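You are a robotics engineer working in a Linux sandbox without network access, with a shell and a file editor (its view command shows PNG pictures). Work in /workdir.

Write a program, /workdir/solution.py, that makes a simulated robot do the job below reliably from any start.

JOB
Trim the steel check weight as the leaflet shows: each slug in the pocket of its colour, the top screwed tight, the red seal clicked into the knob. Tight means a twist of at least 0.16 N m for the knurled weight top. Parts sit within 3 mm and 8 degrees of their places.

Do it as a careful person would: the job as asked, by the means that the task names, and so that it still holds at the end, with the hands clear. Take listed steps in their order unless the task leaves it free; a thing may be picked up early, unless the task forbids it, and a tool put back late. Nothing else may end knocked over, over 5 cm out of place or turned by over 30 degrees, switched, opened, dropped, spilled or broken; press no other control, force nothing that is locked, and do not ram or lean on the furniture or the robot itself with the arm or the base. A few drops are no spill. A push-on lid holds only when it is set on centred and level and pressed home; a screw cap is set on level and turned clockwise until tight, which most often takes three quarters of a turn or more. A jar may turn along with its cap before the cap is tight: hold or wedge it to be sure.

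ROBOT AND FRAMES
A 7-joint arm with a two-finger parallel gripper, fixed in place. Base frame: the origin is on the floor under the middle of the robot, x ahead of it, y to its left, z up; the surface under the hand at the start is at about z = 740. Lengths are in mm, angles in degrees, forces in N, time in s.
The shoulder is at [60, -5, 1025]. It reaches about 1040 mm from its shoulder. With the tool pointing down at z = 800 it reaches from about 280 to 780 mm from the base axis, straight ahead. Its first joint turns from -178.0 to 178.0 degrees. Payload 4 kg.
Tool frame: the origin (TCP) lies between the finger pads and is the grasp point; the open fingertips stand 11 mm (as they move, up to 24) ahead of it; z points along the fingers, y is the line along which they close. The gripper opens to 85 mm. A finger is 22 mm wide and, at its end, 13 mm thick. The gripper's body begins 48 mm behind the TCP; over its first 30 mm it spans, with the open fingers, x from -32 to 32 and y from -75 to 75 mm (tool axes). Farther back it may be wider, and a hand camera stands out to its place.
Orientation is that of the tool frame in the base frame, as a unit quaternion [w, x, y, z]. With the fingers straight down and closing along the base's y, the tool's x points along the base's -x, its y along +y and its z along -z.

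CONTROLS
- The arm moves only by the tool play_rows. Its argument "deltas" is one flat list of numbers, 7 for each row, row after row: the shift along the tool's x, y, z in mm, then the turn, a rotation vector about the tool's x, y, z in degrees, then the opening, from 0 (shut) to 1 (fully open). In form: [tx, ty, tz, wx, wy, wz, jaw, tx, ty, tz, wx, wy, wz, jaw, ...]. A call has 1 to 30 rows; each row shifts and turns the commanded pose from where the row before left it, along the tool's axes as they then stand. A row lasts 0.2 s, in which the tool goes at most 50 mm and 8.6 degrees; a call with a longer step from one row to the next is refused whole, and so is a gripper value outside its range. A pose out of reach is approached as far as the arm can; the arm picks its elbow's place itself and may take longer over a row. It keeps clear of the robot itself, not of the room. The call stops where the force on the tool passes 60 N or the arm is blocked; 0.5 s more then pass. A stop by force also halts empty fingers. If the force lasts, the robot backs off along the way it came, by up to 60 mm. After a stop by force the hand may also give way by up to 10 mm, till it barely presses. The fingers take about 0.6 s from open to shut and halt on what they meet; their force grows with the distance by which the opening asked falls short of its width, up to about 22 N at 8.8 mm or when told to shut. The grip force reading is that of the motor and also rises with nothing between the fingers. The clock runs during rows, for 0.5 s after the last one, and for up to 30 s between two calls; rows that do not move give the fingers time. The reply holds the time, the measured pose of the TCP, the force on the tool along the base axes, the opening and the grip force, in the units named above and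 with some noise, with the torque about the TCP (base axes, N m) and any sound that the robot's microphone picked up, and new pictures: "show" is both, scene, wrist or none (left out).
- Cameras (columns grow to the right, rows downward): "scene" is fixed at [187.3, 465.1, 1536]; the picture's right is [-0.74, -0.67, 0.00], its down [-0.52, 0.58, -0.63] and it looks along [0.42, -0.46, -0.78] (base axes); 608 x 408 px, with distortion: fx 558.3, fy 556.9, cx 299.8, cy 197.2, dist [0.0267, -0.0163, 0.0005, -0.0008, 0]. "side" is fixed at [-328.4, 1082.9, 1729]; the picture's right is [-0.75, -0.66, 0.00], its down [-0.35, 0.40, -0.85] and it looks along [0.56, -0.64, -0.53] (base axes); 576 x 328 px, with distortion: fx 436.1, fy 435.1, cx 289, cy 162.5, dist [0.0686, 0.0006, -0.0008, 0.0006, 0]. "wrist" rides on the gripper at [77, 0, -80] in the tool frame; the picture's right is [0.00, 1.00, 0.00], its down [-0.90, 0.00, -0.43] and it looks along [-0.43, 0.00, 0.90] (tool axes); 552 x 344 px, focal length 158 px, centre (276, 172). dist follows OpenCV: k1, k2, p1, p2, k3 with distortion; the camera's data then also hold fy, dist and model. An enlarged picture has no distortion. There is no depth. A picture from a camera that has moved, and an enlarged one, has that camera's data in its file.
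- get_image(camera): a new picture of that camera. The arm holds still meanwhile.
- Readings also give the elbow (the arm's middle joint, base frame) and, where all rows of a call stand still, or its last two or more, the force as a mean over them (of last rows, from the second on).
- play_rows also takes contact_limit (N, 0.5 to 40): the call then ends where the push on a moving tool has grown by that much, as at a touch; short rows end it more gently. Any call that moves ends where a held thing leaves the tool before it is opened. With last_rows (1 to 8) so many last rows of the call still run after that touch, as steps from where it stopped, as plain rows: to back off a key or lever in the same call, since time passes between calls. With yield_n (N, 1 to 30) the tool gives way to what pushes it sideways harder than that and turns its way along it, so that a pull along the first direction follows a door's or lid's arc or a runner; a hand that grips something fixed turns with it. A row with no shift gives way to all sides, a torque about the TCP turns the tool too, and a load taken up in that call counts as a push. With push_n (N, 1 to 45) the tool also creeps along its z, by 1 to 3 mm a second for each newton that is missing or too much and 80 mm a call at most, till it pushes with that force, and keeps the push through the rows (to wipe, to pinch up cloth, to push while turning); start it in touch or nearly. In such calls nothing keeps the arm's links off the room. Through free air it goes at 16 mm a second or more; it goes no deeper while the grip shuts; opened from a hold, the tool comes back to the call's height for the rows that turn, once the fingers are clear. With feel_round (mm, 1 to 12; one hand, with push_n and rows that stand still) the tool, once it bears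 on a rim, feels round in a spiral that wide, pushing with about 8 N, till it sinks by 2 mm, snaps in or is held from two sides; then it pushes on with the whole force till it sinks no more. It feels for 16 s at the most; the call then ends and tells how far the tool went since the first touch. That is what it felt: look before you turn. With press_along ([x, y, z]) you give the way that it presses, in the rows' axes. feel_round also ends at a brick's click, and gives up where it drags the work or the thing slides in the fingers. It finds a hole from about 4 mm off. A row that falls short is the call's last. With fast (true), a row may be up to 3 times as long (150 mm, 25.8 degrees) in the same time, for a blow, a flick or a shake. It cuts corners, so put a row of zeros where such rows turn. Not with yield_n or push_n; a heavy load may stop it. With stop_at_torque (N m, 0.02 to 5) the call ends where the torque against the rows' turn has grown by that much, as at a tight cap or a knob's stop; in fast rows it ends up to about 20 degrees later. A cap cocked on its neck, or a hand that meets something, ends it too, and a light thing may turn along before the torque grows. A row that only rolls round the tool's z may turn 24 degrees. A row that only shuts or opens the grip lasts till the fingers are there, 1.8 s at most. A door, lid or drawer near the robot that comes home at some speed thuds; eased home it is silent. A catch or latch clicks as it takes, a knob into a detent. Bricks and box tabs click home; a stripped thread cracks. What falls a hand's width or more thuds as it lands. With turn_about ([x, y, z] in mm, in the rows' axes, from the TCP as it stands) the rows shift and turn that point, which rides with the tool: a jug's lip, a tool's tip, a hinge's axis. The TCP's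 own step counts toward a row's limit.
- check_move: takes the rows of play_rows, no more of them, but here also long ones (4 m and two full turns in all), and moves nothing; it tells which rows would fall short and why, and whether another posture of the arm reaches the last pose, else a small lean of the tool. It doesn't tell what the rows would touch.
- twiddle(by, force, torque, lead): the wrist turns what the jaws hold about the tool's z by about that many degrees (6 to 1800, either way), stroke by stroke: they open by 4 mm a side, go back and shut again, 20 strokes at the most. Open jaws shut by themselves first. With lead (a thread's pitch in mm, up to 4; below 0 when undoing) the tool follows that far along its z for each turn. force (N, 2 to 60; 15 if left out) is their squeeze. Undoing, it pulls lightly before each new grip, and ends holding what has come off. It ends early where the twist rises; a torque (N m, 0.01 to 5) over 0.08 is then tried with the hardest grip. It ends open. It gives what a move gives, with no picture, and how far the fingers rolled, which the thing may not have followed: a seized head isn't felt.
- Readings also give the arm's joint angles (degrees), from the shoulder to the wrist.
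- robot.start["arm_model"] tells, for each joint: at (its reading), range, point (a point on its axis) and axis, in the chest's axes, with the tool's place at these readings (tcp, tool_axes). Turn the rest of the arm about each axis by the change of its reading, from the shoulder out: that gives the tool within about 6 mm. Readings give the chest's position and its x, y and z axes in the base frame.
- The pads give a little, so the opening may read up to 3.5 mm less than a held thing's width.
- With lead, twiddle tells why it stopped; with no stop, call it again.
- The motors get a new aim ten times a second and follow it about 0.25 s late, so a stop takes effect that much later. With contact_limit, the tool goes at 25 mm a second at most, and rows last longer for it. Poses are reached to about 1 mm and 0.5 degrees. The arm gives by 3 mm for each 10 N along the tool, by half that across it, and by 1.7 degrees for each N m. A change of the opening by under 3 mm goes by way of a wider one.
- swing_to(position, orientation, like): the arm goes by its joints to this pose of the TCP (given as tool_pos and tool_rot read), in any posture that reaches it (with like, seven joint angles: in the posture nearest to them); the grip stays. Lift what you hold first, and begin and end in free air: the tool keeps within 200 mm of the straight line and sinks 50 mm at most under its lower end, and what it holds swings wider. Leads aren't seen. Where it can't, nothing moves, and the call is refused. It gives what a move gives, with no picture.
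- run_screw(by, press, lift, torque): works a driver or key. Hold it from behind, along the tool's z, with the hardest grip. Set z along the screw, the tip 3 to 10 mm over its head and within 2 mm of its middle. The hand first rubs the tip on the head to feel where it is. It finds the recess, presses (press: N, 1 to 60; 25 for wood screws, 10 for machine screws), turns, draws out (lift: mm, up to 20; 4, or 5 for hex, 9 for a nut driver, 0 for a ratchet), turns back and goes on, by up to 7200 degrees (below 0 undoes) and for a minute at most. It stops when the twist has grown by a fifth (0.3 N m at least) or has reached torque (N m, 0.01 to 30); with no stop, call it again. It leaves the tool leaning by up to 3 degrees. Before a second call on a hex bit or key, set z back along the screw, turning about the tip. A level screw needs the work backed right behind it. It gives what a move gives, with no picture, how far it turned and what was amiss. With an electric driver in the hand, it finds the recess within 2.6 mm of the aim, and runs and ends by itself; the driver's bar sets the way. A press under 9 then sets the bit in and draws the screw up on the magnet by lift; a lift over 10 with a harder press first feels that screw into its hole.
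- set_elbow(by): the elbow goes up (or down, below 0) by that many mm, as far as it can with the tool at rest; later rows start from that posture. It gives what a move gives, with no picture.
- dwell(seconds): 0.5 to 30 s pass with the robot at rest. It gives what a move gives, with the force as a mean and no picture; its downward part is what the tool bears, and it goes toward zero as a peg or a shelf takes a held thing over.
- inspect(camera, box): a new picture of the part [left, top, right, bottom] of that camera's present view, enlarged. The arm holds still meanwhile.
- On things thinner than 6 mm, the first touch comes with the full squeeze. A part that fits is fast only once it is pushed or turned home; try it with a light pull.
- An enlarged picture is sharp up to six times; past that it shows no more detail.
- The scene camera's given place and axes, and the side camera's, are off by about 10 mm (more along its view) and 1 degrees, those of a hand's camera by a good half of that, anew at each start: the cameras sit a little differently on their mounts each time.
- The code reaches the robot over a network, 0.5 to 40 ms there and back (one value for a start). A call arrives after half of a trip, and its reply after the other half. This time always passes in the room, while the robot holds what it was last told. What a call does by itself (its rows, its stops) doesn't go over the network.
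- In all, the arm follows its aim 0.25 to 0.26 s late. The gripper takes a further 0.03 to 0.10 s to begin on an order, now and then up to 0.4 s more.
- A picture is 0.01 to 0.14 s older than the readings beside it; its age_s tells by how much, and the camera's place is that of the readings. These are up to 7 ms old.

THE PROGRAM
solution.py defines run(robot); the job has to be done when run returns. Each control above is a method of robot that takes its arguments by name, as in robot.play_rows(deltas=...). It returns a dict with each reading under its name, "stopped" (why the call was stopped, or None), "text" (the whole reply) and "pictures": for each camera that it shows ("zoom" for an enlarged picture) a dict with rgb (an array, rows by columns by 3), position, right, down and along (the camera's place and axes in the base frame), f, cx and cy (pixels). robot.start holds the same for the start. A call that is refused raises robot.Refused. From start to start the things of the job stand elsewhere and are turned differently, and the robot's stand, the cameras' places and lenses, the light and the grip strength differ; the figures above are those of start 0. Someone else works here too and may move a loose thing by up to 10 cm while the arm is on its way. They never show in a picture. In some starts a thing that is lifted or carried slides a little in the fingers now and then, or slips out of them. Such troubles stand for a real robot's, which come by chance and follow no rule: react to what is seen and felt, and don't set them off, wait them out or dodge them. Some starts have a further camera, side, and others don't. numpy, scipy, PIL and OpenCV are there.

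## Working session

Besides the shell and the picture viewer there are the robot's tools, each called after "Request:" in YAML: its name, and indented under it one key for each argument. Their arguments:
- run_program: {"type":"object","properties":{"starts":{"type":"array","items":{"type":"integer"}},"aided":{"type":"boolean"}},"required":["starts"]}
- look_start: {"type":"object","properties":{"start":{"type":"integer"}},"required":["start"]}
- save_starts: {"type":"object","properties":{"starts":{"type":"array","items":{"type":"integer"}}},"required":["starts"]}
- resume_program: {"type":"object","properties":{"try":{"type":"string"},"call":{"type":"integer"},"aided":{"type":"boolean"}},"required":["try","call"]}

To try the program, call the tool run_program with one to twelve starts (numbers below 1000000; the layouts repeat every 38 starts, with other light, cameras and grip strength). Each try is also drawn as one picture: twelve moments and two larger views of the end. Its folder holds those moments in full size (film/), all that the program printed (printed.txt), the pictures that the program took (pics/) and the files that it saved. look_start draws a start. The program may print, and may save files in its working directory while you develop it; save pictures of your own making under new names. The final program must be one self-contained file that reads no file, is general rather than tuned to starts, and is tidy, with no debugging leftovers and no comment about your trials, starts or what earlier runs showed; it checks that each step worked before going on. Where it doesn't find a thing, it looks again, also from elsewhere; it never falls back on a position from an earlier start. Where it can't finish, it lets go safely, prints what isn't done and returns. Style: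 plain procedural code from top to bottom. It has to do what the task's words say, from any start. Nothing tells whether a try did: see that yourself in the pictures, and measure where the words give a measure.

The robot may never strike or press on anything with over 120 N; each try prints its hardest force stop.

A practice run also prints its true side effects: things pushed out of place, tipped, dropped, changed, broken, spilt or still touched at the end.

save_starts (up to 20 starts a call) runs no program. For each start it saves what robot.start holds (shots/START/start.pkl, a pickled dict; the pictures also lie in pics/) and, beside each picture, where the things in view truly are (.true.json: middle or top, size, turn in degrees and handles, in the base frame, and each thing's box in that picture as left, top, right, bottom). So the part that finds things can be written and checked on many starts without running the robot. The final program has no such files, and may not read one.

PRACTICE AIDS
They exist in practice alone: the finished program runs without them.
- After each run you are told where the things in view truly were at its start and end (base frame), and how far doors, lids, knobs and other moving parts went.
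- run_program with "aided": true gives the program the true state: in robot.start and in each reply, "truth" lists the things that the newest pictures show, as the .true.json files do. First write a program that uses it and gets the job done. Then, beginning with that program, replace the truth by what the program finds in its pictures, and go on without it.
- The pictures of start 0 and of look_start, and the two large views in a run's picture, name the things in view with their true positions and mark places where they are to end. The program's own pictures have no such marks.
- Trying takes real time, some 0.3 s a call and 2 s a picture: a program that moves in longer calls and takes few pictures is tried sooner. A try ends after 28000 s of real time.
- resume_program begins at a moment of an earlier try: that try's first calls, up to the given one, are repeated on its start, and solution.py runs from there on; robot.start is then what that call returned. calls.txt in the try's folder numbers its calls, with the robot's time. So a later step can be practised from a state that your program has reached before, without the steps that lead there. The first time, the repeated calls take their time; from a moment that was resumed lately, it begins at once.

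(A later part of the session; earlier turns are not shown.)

```bash
cd /workdir && cat src/a_head.py src/b_arm.py src/c_pics.py
```

```text
"""Trim the steel check weight: slugs into their pockets, top screwed tight, seal clicked in.

Lengths are in mm, angles in degrees. A hand pose is [x, y, z, heading, lean]: the heading is
that of the camera's side of the hand, and a positive lean tips the fingers towards it.
A part is a dict with its name, the middle of its foot and its axis from foot to head.
"""
from functools import lru_cache
from itertools import product

import cv2
import numpy as np
from scipy.optimize import least_squares, minimize
from scipy.spatial.transform import Rotation

UP = np.array([0.0, 0.0, 1.0])
CIRCLE = np.array([[np.cos(angle), np.sin(angle), 0.0] for angle in np.arange(24) * np.pi / 12])

# Every part is a stack of cylinders along its axis: (from, to, radius).
SLUG_RADIUS = {"red": 9.5, "green": 8.0, "blue": 6.5, "yellow": 5.5}
SHAPES = {name: [(0, 28, radius)] for name, radius in SLUG_RADIUS.items()}
SHAPES["top"] = [(0, 30, 36), (30, 42, 11), (42, 56, 18)]
SHAPES["seal"] = [(0, 7, 4), (7, 17, 8)]
SHAPES["body"] = [(0, 82, 45), (82, 96, 30)]
RESTING_TILTS = {**dict.fromkeys(SLUG_RADIUS, (0, 90)), "top": (0, 90, 125, 180), "seal": (0, 56, 90, 180)}
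LOOSE = [*SLUG_RADIUS, "top", "seal"]  # in the leaflet's order
GRIP_DEPTH = {**dict.fromkeys(SLUG_RADIUS, 9.0), "top": 13.0, "seal": 8.0}
SEAT_DEPTH = {**dict.fromkeys(SLUG_RADIUS, 16.0), "top": 7.0, "seal": 7.0}

TABLE_GUESS = 740.0
BODY_HEIGHT = 96.0
KNOB_HEIGHT = 140.0  # above the table, with the top screwed home
POCKET_CIRCLE = 17.68
RING_OFFSET = 1.75  # from a slug's radius to that of the coloured ring round its pocket
KNOB_HOLE_EDGES = (4.95, 0.0), (4.25, 0.7)  # radius and depth of the two edges of its chamfer
THREAD_PITCH = 1.5
TOP_HOME_DEPTH = 12.0  # SEAT_DEPTH is where it rests on the thread
SAFE_TWIST = 0.21  # N m: the 0.16 that counts as tight, and a margin for the sensor's noise
FIRM_TWIST = 0.31  # N m: no need to turn any harder
RACK_HEIGHT = 15.0
LEAFLET_WIDTH, LEAFLET_HEIGHT, LEAFLET_DEPTH = 420.0, 270.0, 260.0
WORK_RADIUS = 430.0  # round the body

FULL_OPENING = 85.0
JAW_PLAY = 9.0  # how much wider than a part the fingers open
STANDOFF = 45.0  # how far short of a grip the hand stands to look
FLOOR_GAP = 1.7  # between the fingertips and what a part rests on

arm = {}
bench = {}


class Trouble(Exception):
    """A step did not work out; the message says what was seen or felt."""


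def label(name):
    return name + " slug" if name in SLUG_RADIUS else name


def unit(vector):
    return vector / np.linalg.norm(vector)


def level(heading):
    """Horizontal unit vector(s) with this heading."""
    angle = np.radians(heading)
    return np.stack([np.cos(angle), np.sin(angle), 0 * angle], -1)


def heading_of(vector):
    return np.degrees(np.arctan2(vector[1], vector[0]))


def wrap(angle):
    return (angle + 180.0) % 360.0 - 180.0


def turned(rotation_vector):
    return Rotation.from_rotvec(rotation_vector, degrees=True).as_matrix()


# ---------------------------------------------------------------- moving the arm

def frame(pose):
    """The tool's axes, as columns, at a hand pose."""
    ahead = level(pose[3])
    lean = np.radians(pose[4])
    x = ahead * np.cos(lean) + UP * np.sin(lean)
    z = ahead * np.sin(lean) - UP * np.cos(lean)
    return np.column_stack([x, [ahead[1], -ahead[0], 0.0], z])


def shifted(pose, shift):
    return np.concatenate([pose[:3] + shift, pose[3:]])


def backed(pose, distance):
    """The pose this far back along the fingers."""
    return shifted(pose, -distance * frame(pose)[:, 2])


def outward(point):
    """The heading from the shoulder to a point."""
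    return heading_of(point[:3] - arm["shoulder"])


def hand_pose(point, heading, lean):
    """A pose whose heading is counted so that the wrist does not wind up."""
    return np.array([*point, outward(point) + wrap(heading - outward(point)), lean])


def tip_reach(opening):
    """How far the fingertips stand ahead of the TCP at this opening."""
    return np.interp(opening, [0, 20, 35, 50, 65, 85], [24.0, 24.0, 23.0, 21.0, 18.0, 11.0])


def learn_arm(start):
    """Take the shoulder's place and the lengths of the links from the arm's model."""
    model = start["arm_model"]
    points = np.array(model["point"])
    arm["shoulder"] = np.array(start["chest position"]) + [points[0][0], points[0][1], points[1][2]]
    ends = [points[1], points[3], points[5], np.array(model["tcp"])]
    arm["links"] = np.linalg.norm(np.diff(ends, axis=0), axis=1)


def joints_for(pose):
    """Joint angles with the elbow up, or None where the pose is not within easy reach."""
    upper, fore, hand = arm["links"]
    axes = frame(pose)
    reach = pose[:3] - hand * axes[:, 2] - arm["shoulder"]
    span = np.linalg.norm(reach)
    if not 290 < span < upper + fore - 5 or np.hypot(*reach[:2]) < 200:
        return None
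    bearing = heading_of(reach)
    elbow = np.arccos((span ** 2 - upper ** 2 - fore ** 2) / (2 * upper * fore))
    shoulder = np.arccos(reach[2] / span) - np.arctan2(fore * np.sin(elbow), upper + fore * np.cos(elbow))
    forearm = level(bearing) * np.sin(shoulder + elbow) + UP * np.cos(shoulder + elbow)
    side = level(bearing + 90)
    hinge = np.cross(forearm, axes[:, 2])
    bend = np.degrees(np.arccos(forearm @ axes[:, 2]))
    twist = -np.degrees(np.arctan2(np.cross(side, hinge) @ forearm, side @ hinge))
    roll = np.degrees(np.arctan2(np.cross(hinge, axes[:, 1]) @ axes[:, 2], -hinge @ axes[:, 1]))
    if not 12 < bend < 112 or abs(twist) > 100 or abs(roll) > 160 or abs(bearing) > 168:
        return None
    return [bearing, np.degrees(shoulder), 0.0, np.degrees(elbow), twist, bend, roll]


def note(reply):
    """Keep the readings of a reply."""
    w, x, y, z = reply["tool_rot"]
    arm.update(reply=reply, at=np.array(reply["tool_pos"], float), width=reply["grip_width"],
               axes=Rotation.from_quat([x, y, z, w]).as_matrix(), heard=arm["heard"] + (reply.get("heard") or ""))
    return reply


def take_stock():
    """After a stop, go on from where the tool really is."""
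    x, y, z = arm["axes"].T
    arm.update(pose=hand_pose(arm["at"], heading_of(y) + 90, np.degrees(np.arctan2(x[2], -z[2]))), aim=arm["axes"])


def between(start, end, step, turn):
    """Evenly spaced poses after start up to end."""
    change = end - start
    count = max(np.linalg.norm(change[:3]) / step, np.linalg.norm(change[3:]) / turn, 1)
    return np.linspace(start, end, int(np.ceil(count)) + 1)[1:]


def play(poses, **options):
    """Take the hand through these poses; return why it stopped, or None."""
    for first in range(0, len(poses), 30):
        deltas = []
        for pose in poses[first:first + 30]:
            axes = frame(pose)
            deltas += [*arm["aim"].T @ (pose[:3] - arm["pose"][:3]),
                       *Rotation.from_matrix(arm["aim"].T @ axes).as_rotvec(degrees=True),
                       arm["opening"] / FULL_OPENING]
            arm.update(pose=np.array(pose, float), aim=axes)
        try:
            reply = note(arm["robot"].play_rows(deltas=[float(value) for value in deltas], **options))
        except arm["robot"].Refused as refusal:
            take_stock()
            raise Trouble(f"a move was refused: {refusal}") from refusal
        short = "push_n" not in options and np.linalg.norm(arm["at"] - arm["pose"][:3]) > 12
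        if reply["stopped"] or short or "push_n" in options:
            take_stock()
        if arm["held"] and "left the tool" in (reply["stopped"] or ""):
            note(arm["robot"].dwell(seconds=1.0))
        if arm["held"] and arm["width"] < arm["held"]["width"] - 4:
            name, arm["held"] = arm["held"]["name"], None
            raise Trouble(f"the {label(name)} has left the fingers")
        if reply["stopped"] or short:
            return reply["stopped"] or "the arm fell short"
    return None


def move(pose, step=25.0, turn=8.0, **options):
    """A straight move and a moment of rest; return why it stopped, or None."""
    stopped = play([*between(arm["pose"], pose, step, turn), pose], **options)
    # Part of the miss at the end of one move is still there at the end of the next.
    arm["pose"][:3] += 0.5 * (arm["at"] - arm["pose"][:3])
    return stopped


def settle(pose, tolerance):
    """Move to a pose in free air and correct till the readings show the hand there."""
    for _ in range(6):
        stopped = move(pose)
        if stopped:
            raise Trouble(stopped)
        miss = arm["at"] - pose[:3]
        if np.hypot(*miss[:2]) < tolerance and abs(miss[2]) < 2 * tolerance:
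            return


def feel_to(pose, force):
    """Move slowly towards a pose; return whether something stopped the hand."""
    return move(pose, step=3.0, contact_limit=force) is not None


def set_jaws(opening):
    arm["opening"] = float(np.clip(opening, 0, FULL_OPENING))
    play([arm["pose"]] * 4)


def raise_elbow():
    """Bring the elbow back up if it has wandered sideways, where the arm reaches less."""
    if abs(arm["reply"]["joint angles"][2]) > 20:
        try:
            note(arm["robot"].set_elbow(by=200))
        except arm["robot"].Refused as refusal:
            print("The elbow stays where it is:", refusal)


def swing(pose):
    """Go to a pose by the joints, into the posture with the elbow up unless the robot's mast is in its way."""
    x, y, z, w = Rotation.from_matrix(frame(pose)).as_quat().tolist()
    for posture in ({"like": np.array(joints_for(pose)).tolist()}, {}):
        try:
            reply = note(arm["robot"].swing_to(position=pose[:3].tolist(), orientation=[w, x, y, z], **posture))
            break
        except arm["robot"].Refused:
            continue
    else:
        raise Trouble("the arm found no way to its viewpoint")
    arm.update(pose=np.array(pose, float), aim=frame(pose))
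    if reply["stopped"]:
        take_stock()
        raise Trouble("the arm was stopped on its way: " + reply["stopped"])
    note(arm["robot"].dwell(seconds=0.5))


# ---------------------------------------------------------------- pictures

def placed(picture, mount=None):
    """Where the hand camera really stood for a picture, and its axes as columns."""
    mount = arm["mount"] if mount is None else mount
    given = np.column_stack([picture["right"], picture["down"], picture["along"]])
    return picture["position"] + given @ mount[:3], given @ turned(mount[3:])


def calibrated(picture):
    eye, axes = placed(picture)
    return dict(picture, eye=eye, axes=axes)


def project(picture, points):
    local = (np.asarray(points, float) - picture["eye"]) @ picture["axes"]
    return local[..., :2] / np.maximum(local[..., 2:], 1e-3) * picture["f"] + [picture["cx"], picture["cy"]]


def on_plane(picture, pixel, height):
    """The point at this height that shows at a pixel."""
    ray = picture["axes"] @ [pixel[0] - picture["cx"], pixel[1] - picture["cy"], picture["f"]]
    return picture["eye"] + ray * (height - picture["eye"][2]) / ray[2]


def sample(picture, layer, points):
    """The values of a layer of the picture where a 2-D array of points shows; 0 outside it."""
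    pixels = np.clip(project(picture, points), -9999, 9999).astype(np.float32)
    return cv2.remap(np.asarray(layer, np.float32), pixels[..., 0], pixels[..., 1], cv2.INTER_LINEAR)


def plane_grid(middle, half, pitch):
    steps = np.arange(-half, half + pitch / 2, pitch)
    x, y = np.meshgrid(steps, steps)
    return np.stack([x, y, 0 * x], -1) + middle


def learn_camera(start):
    """Keep the hand camera's lens and its given place on the tool."""
    picture = start["pictures"]["wrist"]
    given = np.column_stack([picture["right"], picture["down"], picture["along"]])
    arm["lens"] = {key: picture[key] for key in ("f", "cx", "cy")}
    arm["size"] = np.array(picture["rgb"].shape[1::-1])
    arm["camera"] = arm["axes"].T @ (picture["position"] - arm["at"]), arm["axes"].T @ given
    arm.update(mount=np.zeros(6), balance=np.ones(3))


def camera_at(position, axes):
    """The hand camera's view, without a picture, with the tool at this place."""
    offset, given = arm["camera"]
    right, down, along = (axes @ given).T
    return calibrated(dict(arm["lens"], position=position + axes @ offset, right=right, down=down, along=along))


def enlarge(box):
    return calibrated(arm["robot"].inspect(camera="wrist", box=[int(edge) for edge in box])["pictures"]["zoom"])


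def close_up(point, radius):
    """An enlarged picture of what lies within this radius of a point."""
    view = camera_at(arm["at"], arm["axes"])
    depth = max((point - view["eye"]) @ view["axes"][:, 2], 40.0)
    half = np.minimum(max(radius * view["f"] / depth, 22) * arm["size"] / arm["size"][1], arm["size"] / 2)
    middle = np.clip(project(view, point), half, arm["size"] - half)
    return enlarge([*(middle - half), *(middle + half)])


def panorama():
    """The view ahead of the fingers, put together from enlarged tiles."""
    zoom = 3
    width, height = arm["size"]
    rgb = np.zeros((int(0.7 * zoom * height), zoom * width, 3), np.uint8)
    lens = {key: zoom * value for key, value in arm["lens"].items()}
    for top in (0.0, 0.33 * height):
        for left in (0.0, 0.32 * width, 0.64 * width):
            tile = enlarge([left, top, left + 0.36 * width, top + 0.36 * height])
            scale = lens["f"] / tile["f"]
            warp = np.array([[scale, 0, lens["cx"] - scale * tile["cx"]], [0, scale, lens["cy"] - scale * tile["cy"]]])
            cv2.warpAffine(tile["rgb"], warp, rgb.shape[1::-1], dst=rgb, borderMode=cv2.BORDER_TRANSPARENT)
    return dict(tile, rgb=rgb, **lens)


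def tints(rgb):
    """How strongly each pixel shows each of the four colours, whatever its brightness."""
    red, green, blue = np.moveaxis((rgb * arm["balance"]).astype(np.float32), -1, 0)
    scale = np.maximum(np.maximum(red, green), blue) + 15
    return {"red": (red - np.maximum(green, blue)) / scale, "green": (green - np.maximum(red, blue)) / scale,
            "blue": (blue - np.maximum(red, green)) / scale, "yellow": (np.minimum(red, green) - blue) / scale,
            "orange": (red - green) / scale, "light": scale}
```

```bash
cd /workdir && cat src/d_body.py src/e_parts.py
```

```text
# ---------------------------------------------------------------- the body and the camera's mount

def spot_pockets(picture, middle, half):
    """The four coloured rings within half of a point, roughly, or None."""
    grid = plane_grid(middle, half, 1.0)
    colours = tints(sample(picture, picture["rgb"], grid))
    steps = np.arange(-20, 21)
    circle = (abs(np.hypot(*np.meshgrid(steps, steps)) - POCKET_CIRCLE) < 1.5).astype(np.uint8)
    ringness, pattern = {}, 1.0
    for name, radius in SLUG_RADIUS.items():
        contrasts = []
        for way in level(np.arange(12) * 30.0):
            on, outside, inside = (cv2.warpAffine(colours[name], np.column_stack([np.eye(2), -way[:2] * (radius + out)]),
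                                                  grid.shape[:2]) for out in (RING_OFFSET, 4.7, -1.8))
            contrasts.append(on - np.maximum(outside, inside))
        ringness[name] = np.sort(contrasts, axis=0)[2:8].mean(0)
        pattern = pattern * np.maximum(cv2.dilate(ringness[name], circle), 1e-4)
    best = np.unravel_index(pattern.argmax(), pattern.shape)
    if pattern[best] ** 0.25 < 0.025:
        return None
    near = abs(np.linalg.norm(grid - grid[best], axis=-1) - POCKET_CIRCLE) < 2.5
    pockets = {name: grid[near][ringness[name][near].argmax()] for name in SLUG_RADIUS}
    centre = np.mean(list(pockets.values()), axis=0)
    if any(abs(np.linalg.norm(pocket - centre) - POCKET_CIRCLE) > 3 for pocket in pockets.values()):
        return None
    return pockets


def fit_ring(picture, name, middle):
    """The exact middle of a pocket's coloured ring near a point, or None."""
    colour = tints(picture["rgb"])[name]
    ways = level(np.arange(72) * 5.0)
    for span in (3.0, 1.5):
        radii = SLUG_RADIUS[name] + RING_OFFSET + np.arange(-span, span + 0.01, 0.05)
        profiles = sample(picture, colour, middle + ways[:, None] * radii[:, None])
        peak = profiles.max(1)
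        floor = np.maximum(profiles[:, 0], profiles[:, -1])
        seen = peak - floor > 0.1
        if seen.sum() < 36:
            return None
        weight = np.maximum(profiles - (peak + floor)[:, None] / 2, 0)[seen]
        found = middle + ways[seen] * ((weight * radii).sum(1) / weight.sum(1))[:, None]
        fit = least_squares(lambda c: np.hypot(*(found[:, :2] - c[:2]).T) - c[2], [*middle[:2], radii.mean()],
                            loss="cauchy", f_scale=0.1)
        middle = np.array([*fit.x[:2], middle[2]])
    return middle if abs(fit.x[2] - radii.mean()) < 0.8 and np.median(abs(fit.fun)) < 0.15 else None


def find_knob_hole(picture, guess, half):
    """The middle of the hole in the knob, within half of a point and at its height, or None."""
    shade = np.log(cv2.GaussianBlur(picture["rgb"], (0, 0), 0.7).mean(-1) + 10).astype(np.float32)
    grid = plane_grid(guess, half, 0.15)
    edge = 0.0
    for way, (radius, drop) in product(CIRCLE, KNOB_HOLE_EDGES):
        outside, inside = (sample(picture, shade, grid + way * (radius + out) - drop * UP) for out in (0.25, -0.25))
        edge = edge + np.tanh(abs(outside - inside) / 0.3) / (2 * len(CIRCLE))
    return grid[edge > 0.96 * edge.max()].mean(0) if edge.max() > 0.33 else None


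def calibrate(pockets):
    """See the rings from several sides; solve for their places and for the camera's mount and colour cast."""
    centre = np.mean(list(pockets.values()), axis=0)
    ahead = outward(centre)
    sightings, steel = [], []
    for turn, lean, distance, back, aside in ((0, 15, 170, 30, 110), (0, 15, 170, 30, -110), (-55, 25, 80, 20, 0),
                                              (-110, 0, 65, 20, 0), (0, 5, 50, 80, 0), (110, 0, 65, 20, 0),
                                              (55, 25, 80, 20, 0), (0, 0, 50, 20, 0)):
        pose = backed(hand_pose(centre - back * level(ahead) + aside * level(ahead + 90), ahead + turn, lean), distance)
        if joints_for(pose) is None:
            continue
        travel(pose)
        picture = close_up(centre, 50)
        views = [spot_pockets(picture, picture["eye"] + (centre - picture["eye"]) * scale, 55) for scale in (1, 0.9, 1.1)]
        rough = next((np.array(list(view.values())) for view in views if view), None)
        if rough is None:
            continue
        # The camera may sit nearer or farther than given: take the rings at the distance that suits their size.
        scale = POCKET_CIRCLE / np.linalg.norm(rough - rough.mean(0), axis=1).mean()
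        rough = picture["eye"] + (rough - picture["eye"]) * scale
        for index, name in enumerate(SLUG_RADIUS):
            ring = fit_ring(picture, name, rough[index])
            if ring is not None:
                sightings.append((picture, index, project(picture, ring)))
        steel += list(sample(picture, picture["rgb"], plane_grid(rough.mean(0), 4, 1)).reshape(-1, 3))
    if len(sightings) < 18:
        raise Trouble("the pockets could not be seen from enough sides")

    def misses(unknown):
        result = []
        for picture, index, pixel in sightings:
            eye, axes = placed(picture, unknown[:6])
            seen = on_plane(dict(picture, eye=eye, axes=axes), pixel, unknown[8])
            result += list((seen - unknown[6:9] - POCKET_CIRCLE * level(unknown[9 + index]))[:2])
        return np.concatenate([result, 0.01 * unknown[:3], 0.1 * unknown[3:6]])

    guess = [*arm["mount"], *centre, *[heading_of(pocket - centre) for pocket in pockets.values()]]
    fit = least_squares(misses, guess, loss="soft_l1", f_scale=0.3)
    if np.median(abs(fit.fun)) > 0.4:
        raise Trouble("the views of the pockets do not agree")
    arm["mount"] = fit.x[:6]
    steel = np.array([colour for colour in steel if 20 < colour.min() and colour.max() < 240])
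    if len(steel):
        arm["balance"] = np.median(steel.mean(1, keepdims=True) / steel, axis=0)
    return {name: fit.x[6:9] + POCKET_CIRCLE * level(angle) for name, angle in zip(pockets, fit.x[9:])}


def keep_body(pockets):
    """Note where the body stands, with all that has been fitted to it."""
    foot = np.mean(list(pockets.values()), axis=0) - BODY_HEIGHT * UP
    bench.update(pockets=pockets, table=foot[2])
    bench["parts"]["body"] = upright("body", foot)


def find_body():
    """Look round for the body, beginning where the scene camera points, and measure it."""
    scene = arm["robot"].start["pictures"]["scene"]
    ahead = heading_of(scene["position"] + scene["along"] * (TABLE_GUESS - scene["position"][2]) / scene["along"][2])
    for turn, radius in ((0, 520), (0, 440), (25, 560), (-25, 560), (60, 520), (-60, 520)):
        pose = hand_pose(radius * level(ahead + turn) + (TABLE_GUESS + 340) * UP, ahead + turn, 15)
        if joints_for(pose) is None:
            continue
        try:
            swing(pose)
            picture = panorama()
            pockets = spot_pockets(picture, np.array([*picture["eye"][:2], TABLE_GUESS + BODY_HEIGHT]), 400)
            if pockets:
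                keep_body(pockets)
                keep_body(calibrate(pockets))
                return
        except Trouble as trouble:
            print("Looking for the body again:", trouble)
            raise_hand()
    raise Trouble("the weight's body was not found")


# ---------------------------------------------------------------- finding the loose parts

def length_of(name):
    return SHAPES[name][-1][1]


def middle_of(part):
    return part["foot"] + part["axis"] * length_of(part["name"]) / 2


def tilt_of(part):
    return round(np.degrees(np.arccos(np.clip(part["axis"][2], -1, 1))))


def apart(part, other):
    return np.linalg.norm(middle_of(part) - middle_of(other))


def upright(name, foot):
    return {"name": name, "foot": np.array(foot, float), "axis": UP, "floor": foot[2], "likeness": 1.0, "eyes": []}


def resting(name, place, floor, tilt, heading):
    """A part that rests over a place, tilted from the upright towards a heading."""
    up, across = np.cos(np.radians(tilt)), np.sin(np.radians(tilt))
    axis, half = UP * up + level(heading) * across, length_of(name) / 2
    height = max((half - along) * up + radius * across for *ends, radius in SHAPES[name] for along in ends)
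    return dict(upright(name, [*place[:2], floor + height] - axis * half), axis=axis, floor=floor)


def end_for_end(part):
    return dict(part, foot=part["foot"] + part["axis"] * length_of(part["name"]), axis=-part["axis"])


def basis(part):
    """Two directions across a part and its axis, as rows."""
    x, y, z = part["axis"]
    side = np.arctan2(y, x)
    return np.array([[z * np.cos(side), z * np.sin(side), -np.hypot(x, y)], [-np.sin(side), np.cos(side), 0], [x, y, z]])


@lru_cache(maxsize=None)
def rims(name, hidden, grow):
    """For each cylinder of a part, four circles that span it, in the part's own axes."""
    clouds = []
    for start, end, radius in SHAPES[name]:
        start, end, radius = max(start, hidden) - grow, end + grow, radius + grow
        circles = (start, radius - 1), (start + 1, radius), (end - 1, radius), (end, radius - 1)
        clouds.append(np.concatenate([CIRCLE * across + UP * along for along, across in circles]))
    return np.array(clouds)


def outlines(part, grow=0.0):
    """The points that span each cylinder of a part, less the length that is hidden at its foot."""
    return list(part["foot"] + rims(part["name"], part.get("hidden", 0), grow) @ basis(part))


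def showing(part, grow=0.0):
    """The outlines of as much of a part as stands out: an upright wall of the top only mirrors the table."""
    if part["name"] != "top" or 20 < tilt_of(part) < 160:
        return outlines(part, grow)
    if tilt_of(part) < 90:
        return outlines(dict(part, hidden=28), grow)
    return [outlines(part, grow)[0][:2 * len(CIRCLE)]]


def in_front(picture, cloud):
    """Points that span as much of a convex body as lies in front of the camera."""
    depth = (cloud - picture["eye"]) @ picture["axes"][:, 2] - 10
    front = depth > 0
    share = depth[front, None] / (depth[front, None] - depth[~front])
    cuts = cloud[front, None] + share[..., None] * (cloud[~front] - cloud[front, None])
    return np.concatenate([cloud[front], cuts.reshape(-1, 3)])


def cover(picture, clouds):
    """The window of the picture where these convex bodies show, and how much of each pixel they cover."""
    pixels = [project(picture, in_front(picture, cloud)) for cloud in clouds]
    pixels = [points for points in pixels if len(points)] or [np.full((1, 2), -9.0)]
    size = np.array(picture["rgb"].shape[1::-1])
    low = np.clip(np.concatenate(pixels).min(0).astype(int) - 2, 0, size - 1)
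    high = np.clip(np.concatenate(pixels).max(0).astype(int) + 3, low + 1, size)
    mask = np.zeros((high - low)[::-1], np.uint8)
    for points in pixels:
        cv2.fillConvexPoly(mask, cv2.convexHull(np.int32((points - low) * 16)), 255, cv2.LINE_AA, 4)
    return np.s_[low[1]:high[1], low[0]:high[0]], mask / np.float32(255)


def shown(picture, things):
    """A layer that is 1 where any of these things shows, each a list of convex bodies."""
    layer = np.zeros(picture["rgb"].shape[:2], np.float32)
    for window, mask in (cover(picture, clouds) for clouds in things):
        layer[window] = np.maximum(layer[window], mask)
    return layer


def total(picture, layer, clouds):
    """The sum of a layer over what these bodies cover, and the area of that."""
    window, mask = cover(picture, clouds)
    return float((mask * layer[window]).sum()), float(mask.sum())


def with_clues(picture, expected=None):
    """Add layers that tell, from -1 to 1, how much each pixel looks like each material and part."""
    tint = tints(cv2.GaussianBlur(picture["rgb"], (0, 0), 0.8))
    orange = np.where(picture["rgb"][..., 0] > 245, np.maximum(tint["orange"], 0.2), tint["orange"])
    unlike_wood = np.maximum(tint["yellow"] - 1.4 * orange - 0.03, tint["yellow"] + tint["orange"] - 0.62)
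    unlike_wood += shown(picture, [outlines(bench["parts"]["body"])[1:]])
    walls = [outlines(bench["parts"][name], 1.0)[0] for name in ("body", "top") if name in bench["parts"]]
    mirror = shown(picture, [[wall] for wall in walls]) - shown(picture, [[wall[-2 * len(CIRCLE):]] for wall in walls])
    brass = np.minimum(tint["yellow"] - 0.13 - 0.16 * mirror, unlike_wood) / 0.06  # mirror images are paler
    table = (tint["green"] - 0.45 * bench["green"]) / (0.3 * bench["green"])
    layers = {"brass": brass, "table": table, "blue": (tint["blue"] - 0.14) / 0.06,
              "red": np.minimum(tint["red"] - 0.24, 0.16 - tint["yellow"]) / 0.06,
              "green": np.minimum((tint["green"] - bench["green"] - 0.05) / 0.05, -brass),
              "steel": np.minimum(-table, (0.14 - np.max([tint[name] for name in SLUG_RADIUS], 0)) / 0.04)}
    layers = {name: np.clip(layer, -1, 1).astype(np.float32) for name, layer in layers.items()}

    # What the fitted parts, the leaflets and the fingers cover is no evidence, unless a part is expected there.
    fitted = {name: outlines(bench["parts"][name], 1.0) for name in bench["fitted"]}
    slugs = [fitted[name] for name in SLUG_RADIUS if name in fitted and "top" not in fitted]
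    sheets = [[corners] for corners in bench["leaflets"]]
    fingers = [[corners] for corners in finger_corners()]
    free = shown(picture, [outlines(expected, 1.5)] if expected else [])
    layers["steel"] = np.minimum(layers["steel"], 1 - shown(picture, [*fitted.values(), *sheets, *fingers]) + free)
    ceiling = 1 - shown(picture, slugs + sheets) + free
    layers.update({name: np.minimum(layers[name], ceiling) for name in ("brass", "red", "green", "blue")})

    streak = int(4 * picture["f"] / (picture["eye"][2] - bench["table"]))
    closed = cv2.morphologyEx(layers["brass"], cv2.MORPH_CLOSE, np.ones((streak + 1, streak + 1)))
    layers["brass"] = np.where(tint["light"] > 235, closed, layers["brass"])  # glints count as brass
    lit = np.clip((tint["light"] / np.median(tint["light"]) - 0.9) / 0.3, -1, 1)
    layers["yellow"] = np.minimum(layers["brass"], 0.5 * lit)
    layers["colour"] = np.max([layers[name] for name in ("brass", "red", "green", "blue")], 0)
    for name in SLUG_RADIUS:
        either = cv2.morphologyEx(np.maximum(layers["brass"], layers[name]), cv2.MORPH_CLOSE, np.ones((3, 3)))
        stray = 0 if name == "yellow" else 1.5 * np.maximum(layers[name], 0)
        layers[name, "wall"], layers[name, "end"] = either - stray, stray + 0.5 * layers[name]
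    layers["seal", "wall"], layers["top", "wall"] = layers["red"], layers["steel"]
    layers["tipped top"] = np.maximum(layers["steel"], -0.3)  # some of it mirrors the table however it lies
    return {**picture, **layers, "light": tint["light"]}


def agreement(picture, part):
    """The evidence in the picture for a part in this pose, and the area that it covers."""
    name = part["name"]
    layer = "tipped top" if name == "top" and 20 < tilt_of(part) < 160 else (name, "wall")
    evidence, area = total(picture, picture[layer], showing(part))
    eye_along = (picture["eye"] - part["foot"]) @ part["axis"]
    end = np.clip(eye_along, 0, length_of(name))
    if name in SLUG_RADIUS and end != eye_along:  # both ends of a slug are painted
        paint = part["foot"] + (CIRCLE * (SLUG_RADIUS[name] - 1.2) + UP * end) @ basis(part)
        evidence += total(picture, picture[name, "end"], [paint])[0]
    return evidence, area


def likeness(picture, part):
    """About 1 where the part fills its outline, with bare table round it."""
    evidence, area = agreement(picture, part)
    window, wide = cover(picture, outlines(part, 4.0))
    border = np.maximum(wide - shown(picture, [showing(part, 0.3)])[window], 0)
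    more = np.maximum(picture["steel" if part["name"] == "top" else "colour"][window], 0)
    bare = np.maximum(picture["table"][window], 0)
    score = evidence / (area + 20) - float((border * (more + 0.25 * (1 - bare))).sum() / (border.sum() + 1))
    pixels = project(picture, np.concatenate(showing(part)))
    score -= 2 * ((pixels < 0) | (pixels > picture["rgb"].shape[1::-1])).any(1).mean()
    if part["name"] == "top" and part["axis"][2] > 0.9:
        face = part["foot"] + length_of("top") * UP + CIRCLE * np.array([1.5, 3, 9, 12])[:, None, None]
        light = sample(picture, picture["light"], face)
        score -= 0.4 * (np.percentile(light[:2], 20) > 0.7 * np.median(light[2:]))  # the knob has a dark hole
    return score


def best_fit(picture, make, steps, tolerance):
    """Vary the numbers that make() turns into a part, from zero on, till it agrees best with the picture."""
    simplex = np.vstack([np.zeros(len(steps)), np.diag(steps)])
    fit = minimize(lambda values: -agreement(picture, make(values))[0], simplex[0], method="Nelder-Mead",
                   options={"initial_simplex": simplex, "xatol": tolerance, "fatol": np.inf, "maxfev": 200})
    return make(fit.x)


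def refit(picture, part, step, tolerance):
    """Shift a resting part, and turn it if it lies, to where the picture shows it."""
    place, tilt, heading = middle_of(part)[:2], tilt_of(part), heading_of(part["axis"])
    return best_fit(picture, lambda v: resting(part["name"], place + v[:2], part["floor"], tilt, heading + 4 * v[2:].sum()),
                    [step] * (3 if tilt % 180 else 2), tolerance)


def floors_behind(picture, pixel):
    """The heights of the surfaces on which a part that shows at this pixel may rest."""
    floors = []
    for name in ("body", "top"):
        base = bench["parts"].get(name)
        if base and tilt_of(base) == 0:
            faces = [(base["foot"] + end * UP, radius) for _, end, radius in SHAPES[name] if radius > 15]
            floors += [face[2] for face, radius in faces if radius + 2 > min(
                np.linalg.norm((on_plane(picture, pixel, face[2] + rise) - face)[:2]) for rise in (7, 16, 25))]
        if floors and name == ("top" if "top" in bench["fitted"] else "body"):
            return floors
    around = on_plane(picture, pixel, bench["table"] + RACK_HEIGHT) + 16 * CIRCLE[None]
    raised = np.mean(sample(picture, np.maximum(picture["table"], picture["colour"]), around) < 0) > 0.4
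    return floors + [bench["table"] + height for height in (0, RACK_HEIGHT / 2, RACK_HEIGHT)[:3 if raised else 1]]


def within(points, parts, margin=0.0):
    """Whether any of these points lies within any of these parts."""
    for part in parts:
        local = (points - part["foot"]) @ basis(part).T
        along, across = local[..., 2], np.hypot(local[..., 0], local[..., 1])
        if any(((start < along) & (along < end) & (across < radius + margin)).any()
               for start, end, radius in SHAPES[part["name"]]):
            return True
    return False


def blobs(picture, layer, middle, half, size, count):
    """The pixels of the most marked patches of about this size in a layer, within half of a point."""
    pitch = size / 5
    grid = plane_grid(middle, half, pitch)
    marked = np.maximum(sample(picture, layer, grid), 0)
    response = cv2.GaussianBlur(marked, (0, 0), 4) - cv2.GaussianBlur(marked, (0, 0), 12)
    peaks = (response == cv2.dilate(response, np.ones((11, 11)))) & (response > 0.2)
    peaks &= np.linalg.norm(grid - middle, axis=-1) < half
    return project(picture, grid[peaks][np.argsort(-response[peaks])[:count]])


def candidates(picture, names, middle, half):
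    """The poses of these parts that the picture may show within half of a point."""
    small, big = [name for name in names if name != "top"], [name for name in names if name == "top"]
    seeds = [(small, pixel) for pixel in blobs(picture, picture["colour"], middle, half, 6, 16) if small]
    seeds += [(big, pixel) for pixel in blobs(picture, picture["steel"], middle, half, 22, 6) if big]
    kinds = [(pixel, name, floor, tilt) for group, pixel in seeds
             for floor in (floors_behind(picture, pixel) if group is small else [bench["table"]])
             for name in group for tilt in RESTING_TILTS[name] if name in small + bench["handled"] or tilt % 180 == 0]
    found = []
    for pixel, name, floor, tilt in kinds:
        place = on_plane(picture, pixel, middle_of(resting(name, middle, floor, tilt, 0))[2])
        guesses = [resting(name, place, floor, tilt, heading) for heading in range(0, 360 if tilt % 180 else 1, 30)]
        rough = refit(picture, max(guesses, key=lambda guess: agreement(picture, guess)[0]), 4.0, 0.8)
        solid = [part for other, part in bench["parts"].items() if other in bench["fitted"] or other == "top" != name]
        if likeness(picture, rough) < 0.15 or within(middle_of(rough), solid, 3):
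            continue
        for turn in range(0, 360, {"top": 45, "seal": 180}.get(name, 360) if tilt % 180 else 360):
            guess = resting(name, middle_of(rough), floor, tilt, heading_of(rough["axis"]) + turn)
            part = refit(picture, guess, 3.0 if name == "top" else 1.0, 0.08)
            unusual = 0.04 * (tilt > 0) + 0.04 * (floor != bench["table"])
            found.append(dict(part, likeness=likeness(picture, part) - unusual, eyes=[tuple(picture["eye"])]))
    return found


def weighed(part):
    """A candidate with its merit in all the views of its place, and with the eyes of those views."""
    matches = dict.fromkeys(part["eyes"], part["likeness"])
    for other in bench["sightings"]:
        if apart(part, other) < 14 and other["eyes"] != part["eyes"]:
            parallel = part["axis"] @ other["axis"]
            same = part["name"] == other["name"] and (abs(parallel) if part["name"] in SLUG_RADIUS else parallel) > 0.9
            match = same * other["likeness"] * np.exp(-(apart(part, other) / 5) ** 2)
            matches[other["eyes"][0]] = max(matches.get(other["eyes"][0], 0), match)
    elsewhere = part["name"] in bench["parts"] and apart(part, bench["parts"][part["name"]]) > 120
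    return dict(part, merit=np.mean(list(matches.values())) - 0.15 * elsewhere, eyes=list(matches))


def recognise(picture, names, middle, half):
    """Give each part the patch that is most like it, and each patch to one part at the most."""
    seen = [part for part in candidates(picture, names, middle, half) if part["likeness"] > 0.35]
    bench["sightings"] = seen + [part for part in bench["sightings"]
                                 if np.linalg.norm(part["eyes"][0] - picture["eye"]) > 30]
    parts = {}
    for part in sorted(map(weighed, seen), key=lambda part: -part["merit"]):
        size = total(picture, picture["table"], outlines(part))[1]
        shared = [size + total(picture, picture["table"], outlines(other))[1]
                  - total(picture, picture["table"], outlines(part) + outlines(other))[1] for other in parts.values()]
        mistaken = any(other["name"] == part["name"] and apart(part, other) < 12 for other in bench["mistaken"])
        if part["name"] not in parts and max(shared, default=0) < 0.3 * size and not mistaken:
            parts[part["name"]] = part
    return parts
```

```bash
cd /workdir && cat src/f_room.py
```

```text
# ---------------------------------------------------------------- keeping clear of things

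def hand_boxes(opening, held=None):
    """The hand as boxes (lowest corner, highest corner) in the tool's axes, each mirrored in y; fingers first."""
    half, inner, tip = opening / 2, max(opening / 2 - 12, 0), tip_reach(opening)
    boxes = [[(-11, half, tip - 38), (11, half + 13, tip)], [(-15, half, -45), (15, half + 30, tip - 35)],
             [(-15, inner, -100), (15, 75, -28)], [(-20, inner, -80), (20, 50, -20)], [(-36, 0, -130), (36, 45, -48)],
             [(-55, 0, -120), (-30, 20, -75)], [(30, 0, -115), (98, 16, -72)], [(30, 0, -175), (80, 46, -115)],
             [(-48, 0, -200), (48, 48, -130)], [(-62, 0, -400), (62, 62, -200)]]
    if held:
        points = np.concatenate(outlines(held, 1.0))
        boxes.append([points.min(0) * [1, 0, 1], points.max(0)])
    return np.array(boxes, float)


def finger_corners():
    """The corners of the boxes of both fingers where they stand now."""
    return [arm["at"] + (np.array(list(product(*box.T))) * [1, side, 1]) @ arm["axes"].T
            for box in hand_boxes(arm["width"])[:2] for side in (1, -1)]


def lowest(pose, boxes):
    """The height of the lowest corner of each box."""
    return pose[2] + (boxes * frame(pose)[2]).min(1).sum(1)


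def gap(pose, boxes, points):
    """The distance from the boxes to the nearest of these points, up to 25 mm."""
    local = (points - pose[:3]) @ frame(pose)
    local[:, 1] = abs(local[:, 1])
    near = local[((local > boxes[:, 0].min(0) - 25) & (local < boxes[:, 1].max(0) + 25)).all(1)][:, None]
    outside = np.maximum(np.maximum(boxes[:, 0] - near, near - boxes[:, 1]), 0)
    return float(np.sqrt((outside ** 2).sum(-1).min(initial=625.0)))


@lru_cache(maxsize=None)
def own_surface(name):
    """Points all over a part, in its own axes."""
    points = []
    for start, end, radius in SHAPES[name]:
        pitch = 2.0 if radius < 20 else 3.0
        circles = [(along, radius) for along in np.arange(start, end, 2 * pitch)]
        for along, across in circles + list(product((start, end), np.arange(radius, 0, -pitch))):
            points.append(level(np.linspace(0, 360, int(2 * np.pi * across / pitch) + 2)) * across + UP * along)
    return np.concatenate(points)


def surface(part):
    return part["foot"] + own_surface(part["name"]) @ basis(part)


def obstacles(without=None):
    """Points on the known parts and on the leaflets."""
    clouds = [surface(part) for name, part in bench["parts"].items() if name != without]
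    for corners in bench["leaflets"]:
        for low, high in ((0, 1), (2, 1)):
            clouds.append(np.linspace(*np.linspace(corners[low::3], corners[high::3], 26).swapaxes(0, 1), 36).reshape(-1, 3))
    return np.concatenate(clouds)


def find_leaflets(picture):
    """The corners of the tent-shaped leaflets behind the body, found by their long front edges."""
    body = bench["parts"]["body"]["foot"]
    depths, sides = np.arange(90, 520, 4.0), np.arange(-900, 901, 4.0)
    runs = {}
    for heading in outward(body) + np.arange(-75, 76, 1.5):
        grid = body + depths[:, None, None] * level(heading) + sides[:, None] * level(heading + 90)
        bare, paper = (sample(picture, picture[name], grid) > 0 for name in ("table", "steel"))
        edge = bare[:-20] & paper[2:-18] & paper[10:-10] & paper[20:]
        runs[heading] = cv2.blur(edge.astype(np.float32), (int(LEAFLET_WIDTH / 4), 1))
    heading = max(runs, key=lambda heading: runs[heading][:, abs(sides) < 250].max())
    leaflets = []
    for stretch in (abs(sides) < 250, sides > 400, sides < -400):
        nearby = [other for other in runs if abs(other - heading) < 12]
        facing = max(nearby, key=lambda other: runs[other][:, stretch].max())
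        run = runs[facing] * stretch
        depth, side = np.unravel_index(run.argmax(), run.shape)
        if run.max() > 0.35:
            front = body + (depths[depth] + 2) * level(facing) + sides[side] * level(facing + 90)
            leaflets.append(np.array([front + end * LEAFLET_WIDTH * level(facing + 90) + back * LEAFLET_DEPTH * level(facing)
                                      + rise * LEAFLET_HEIGHT * UP
                                      for end in (-0.505, 0.505) for back, rise in ((0, 0), (0.5, 1), (1, 0))]))
    return leaflets


def chart(picture):
    """Note where the table is bare and where it holds something unknown."""
    things = [outlines(part, 6.0) for part in bench["parts"].values()]
    known = shown(picture, things + [[corners] for corners in finger_corners() + bench["leaflets"]])
    table = sample(picture, cv2.GaussianBlur(picture["table"], (0, 0), 1.5) + 2, bench["cells"]) - 2
    hidden = sample(picture, known, bench["cells"]) > 0.5
    bench["bare"] |= (table > -0.4) & ~hidden
    bench["littered"] = (bench["littered"] | (table > -1.5) & ~hidden) & ~bench["bare"]
    for part in bench["parts"].values():
        bench["littered"] &= np.linalg.norm((bench["cells"] - middle_of(part))[..., :2], axis=-1) > 9


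def litter_cost(poses, boxes):
    """How near the hand comes to unknown things on the table, which are taken to be low."""
    cells = bench["cells"][bench["littered"] & (np.linalg.norm(bench["cells"] - poses[0][:3], axis=-1) < 170)]
    low, high = (min(gap(pose, boxes, cells + height * UP) for pose in poses) for height in (RACK_HEIGHT - 1, 32))
    return (40 + abs(poses[0][4]) / 2) * (low < 1.5) + 3 * max(6 - low, 0) + max(6 - high, 0)


def within_reach(pose):
    """The pose itself, or the nearest one on the line to the shoulder that the arm can reach."""
    for pull in (0, 15, 30, 50, -30, 80, -60, 120, 170, -110, 230, 300):
        nearer = shifted(pose, -pull * level(outward(pose)))
        if joints_for(nearer) is not None:
            return nearer
    return pose


def route(goal):
    """The lowest way up, across and down to a pose that keeps clear of everything known, or None."""
    start, points = arm["pose"], obstacles()
    boxes = hand_boxes(arm["held"]["width"] if arm["held"] else max(arm["opening"], arm["width"]), arm["held"])
    headroom = bench["table"] + (40 if arm["held"] else 62)

    def clear(poses, margin, floor):
        return all(joints_for(pose) is not None and lowest(pose, boxes).min() > floor
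                   and gap(pose, boxes, points) >= margin for pose in poses)

    if not clear([goal], 1, bench["table"]):
        return None
    for rise, upright_too in product((0, 15, 30, 50, 75, 100, 130, 170, 220, 280, 340), (False, True)):
        height = min(start[2], goal[2]) + rise
        above = [np.array([*end[:2], max(end[2], height), *end[3:]]) for end in (start, goal)]
        corners = [within_reach(pose) if pose[2] > end[2] else pose for pose, end in zip(above, (start, goal))]
        if upright_too:
            middle = (corners[0] + corners[1]) / 2
            corners.insert(1, within_reach(hand_pose(np.array([*middle[:2], max(middle[2], height)]), middle[3], 8)))
        across = [pose for ends in zip(corners, corners[1:]) for pose in between(*ends, 12, 6)]
        legs = [(start, corners[0]), (goal, corners[-1])]
        if clear([corners[0], *across], 14, headroom) and all(
                clear(between(end, corner, 10, 6), min(gap(end, boxes, points) - 1, 5), 0) for end, corner in legs):
            return corners
    return None


def travel(goal):
    """Go to a pose by a clear way, feeling the way down to it."""
    corners = route(goal)
    if corners is None:
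        bench["failed poses"].append(goal)
        raise Trouble("no clear way for the hand was found")
    poses = []
    for start, end in zip([arm["pose"], *corners], corners):
        if abs(end - start).max() > 0.01:
            poses += [*between(start, end, 22 if arm["held"] else 32, 8), end]
    stopped = play(poses) or move(goal, step=8.0, contact_limit=15)
    if stopped:
        bench["failed poses"].append(goal)
        raise Trouble(stopped)


def times_failed(pose):
    """How often the hand has had trouble at or near a pose since it last picked something up."""
    return sum((abs(pose - other) < [15, 15, 15, 20, 15]).all() for other in bench["failed poses"])


def raise_hand():
    """Take the hand straight up, well above the work."""
    move(within_reach(shifted(arm["pose"], max(TABLE_GUESS + 320 - arm["pose"][2], 0) * UP)))


# ---------------------------------------------------------------- looking for the parts

def still_loose():
    return [name for name in LOOSE if name not in bench["fitted"] and name != (arm["held"] or {}).get("name")]


def survey(back, aside):
    """Look over the table from high above, this far behind the body and to the left of it."""
    body = bench["parts"]["body"]["foot"]
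    ahead = outward(body)
    point = body - back * level(ahead) + aside * level(ahead + 90) + 310 * UP
    travel(within_reach(hand_pose(point, ahead, 20)))
    picture = panorama()
    if "cells" not in bench:
        bench["green"] = np.percentile(sample(picture, tints(picture["rgb"])["green"], plane_grid(body, 200, 4)), 70)
        bench["leaflets"] = find_leaflets(with_clues(picture))
        bench["cells"] = plane_grid(body, WORK_RADIUS + 60, 4)
        bench["bare"], bench["littered"] = np.zeros((2, *bench["cells"].shape[:2]), bool)
    picture = with_clues(picture)
    found = recognise(picture, still_loose(), body + 14 * UP, WORK_RADIUS)
    for name, part in found.items():
        known = bench["parts"].get(name)
        if (known is None or part["likeness"] > known["likeness"]
                or part["likeness"] > 0.7 and apart(part, known) < 120):
            bench["parts"][name] = part
    chart(picture)


def search(name):
    """Look from one place after another till a part shows clearly; else take the best of what showed."""
    for back, aside in ((110, 0), (110, 210), (110, -210), (250, 0), (20, 330), (20, -330), (0, 0)):
        try:
            survey(back, aside)
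        except Trouble as trouble:
            print("One view of the table was left out:", trouble)
        if bench["parts"].get(name, {}).get("likeness", 0) > 0.6:
            break
    if name not in bench["parts"]:
        bench["mistaken"].clear()
        raise Trouble(f"the {label(name)} was not found")
    return bench["parts"][name]


def examine(part):
    """Look closely at the place of a part; return whether it is still about there."""
    name, middle = part["name"], middle_of(part)
    picture = with_clues(close_up(middle, 72 if name == "top" else 48), part)
    kin = [other for other in still_loose() if (other == "top") == (name == "top")]
    found = recognise(picture, kin, middle, 70)
    bench["parts"].pop(name)
    bench["parts"].update({other: seen for other, seen in found.items() if other == name or seen["likeness"] > 0.7})
    if name in found:
        chart(picture)
    else:
        bench["mistaken"].append(part)
    return name in found


def in_sight(part, pose):
    """Whether no other known part hides the foot of this one from the camera at a pose."""
    sight = np.linspace(part["foot"], camera_at(pose[:3], frame(pose))["eye"], 50)
    return not within(sight, [other for name, other in bench["parts"].items() if name != part["name"]], 3)


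def new_viewpoint(part):
    """A pose that shows a part from another side, if it is not plain how it rests and there is one; else None."""
    usual = tilt_of(part) == 0 and part["floor"] == bench["table"]
    if len(part["eyes"]) >= 3 or part["likeness"] > (0.83 if usual else 0.99):
        return None
    middle, options = middle_of(part), []
    for turn, lean, distance in product(range(-120, 121, 40), (-20, 0, 20), (80, 130)):
        pose = backed(hand_pose(middle, outward(middle) + turn, lean), distance)
        way = unit(camera_at(pose[:3], frame(pose))["eye"] - middle)
        novelty = min(np.degrees(np.arccos(min(way @ unit(eye - middle), 1))) for eye in part["eyes"])
        if novelty > 20 and joints_for(pose) is not None and in_sight(part, pose) and not times_failed(pose):
            options.append((min(novelty, 45) - abs(turn) / 20 - distance / 10, pose))
    options.sort(key=lambda option: -option[0])
    boxes, points = hand_boxes(max(arm["opening"], arm["width"])), obstacles()
    return next((pose for _, pose in options if gap(pose, boxes, points) > 15 and route(pose) is not None), None)
```

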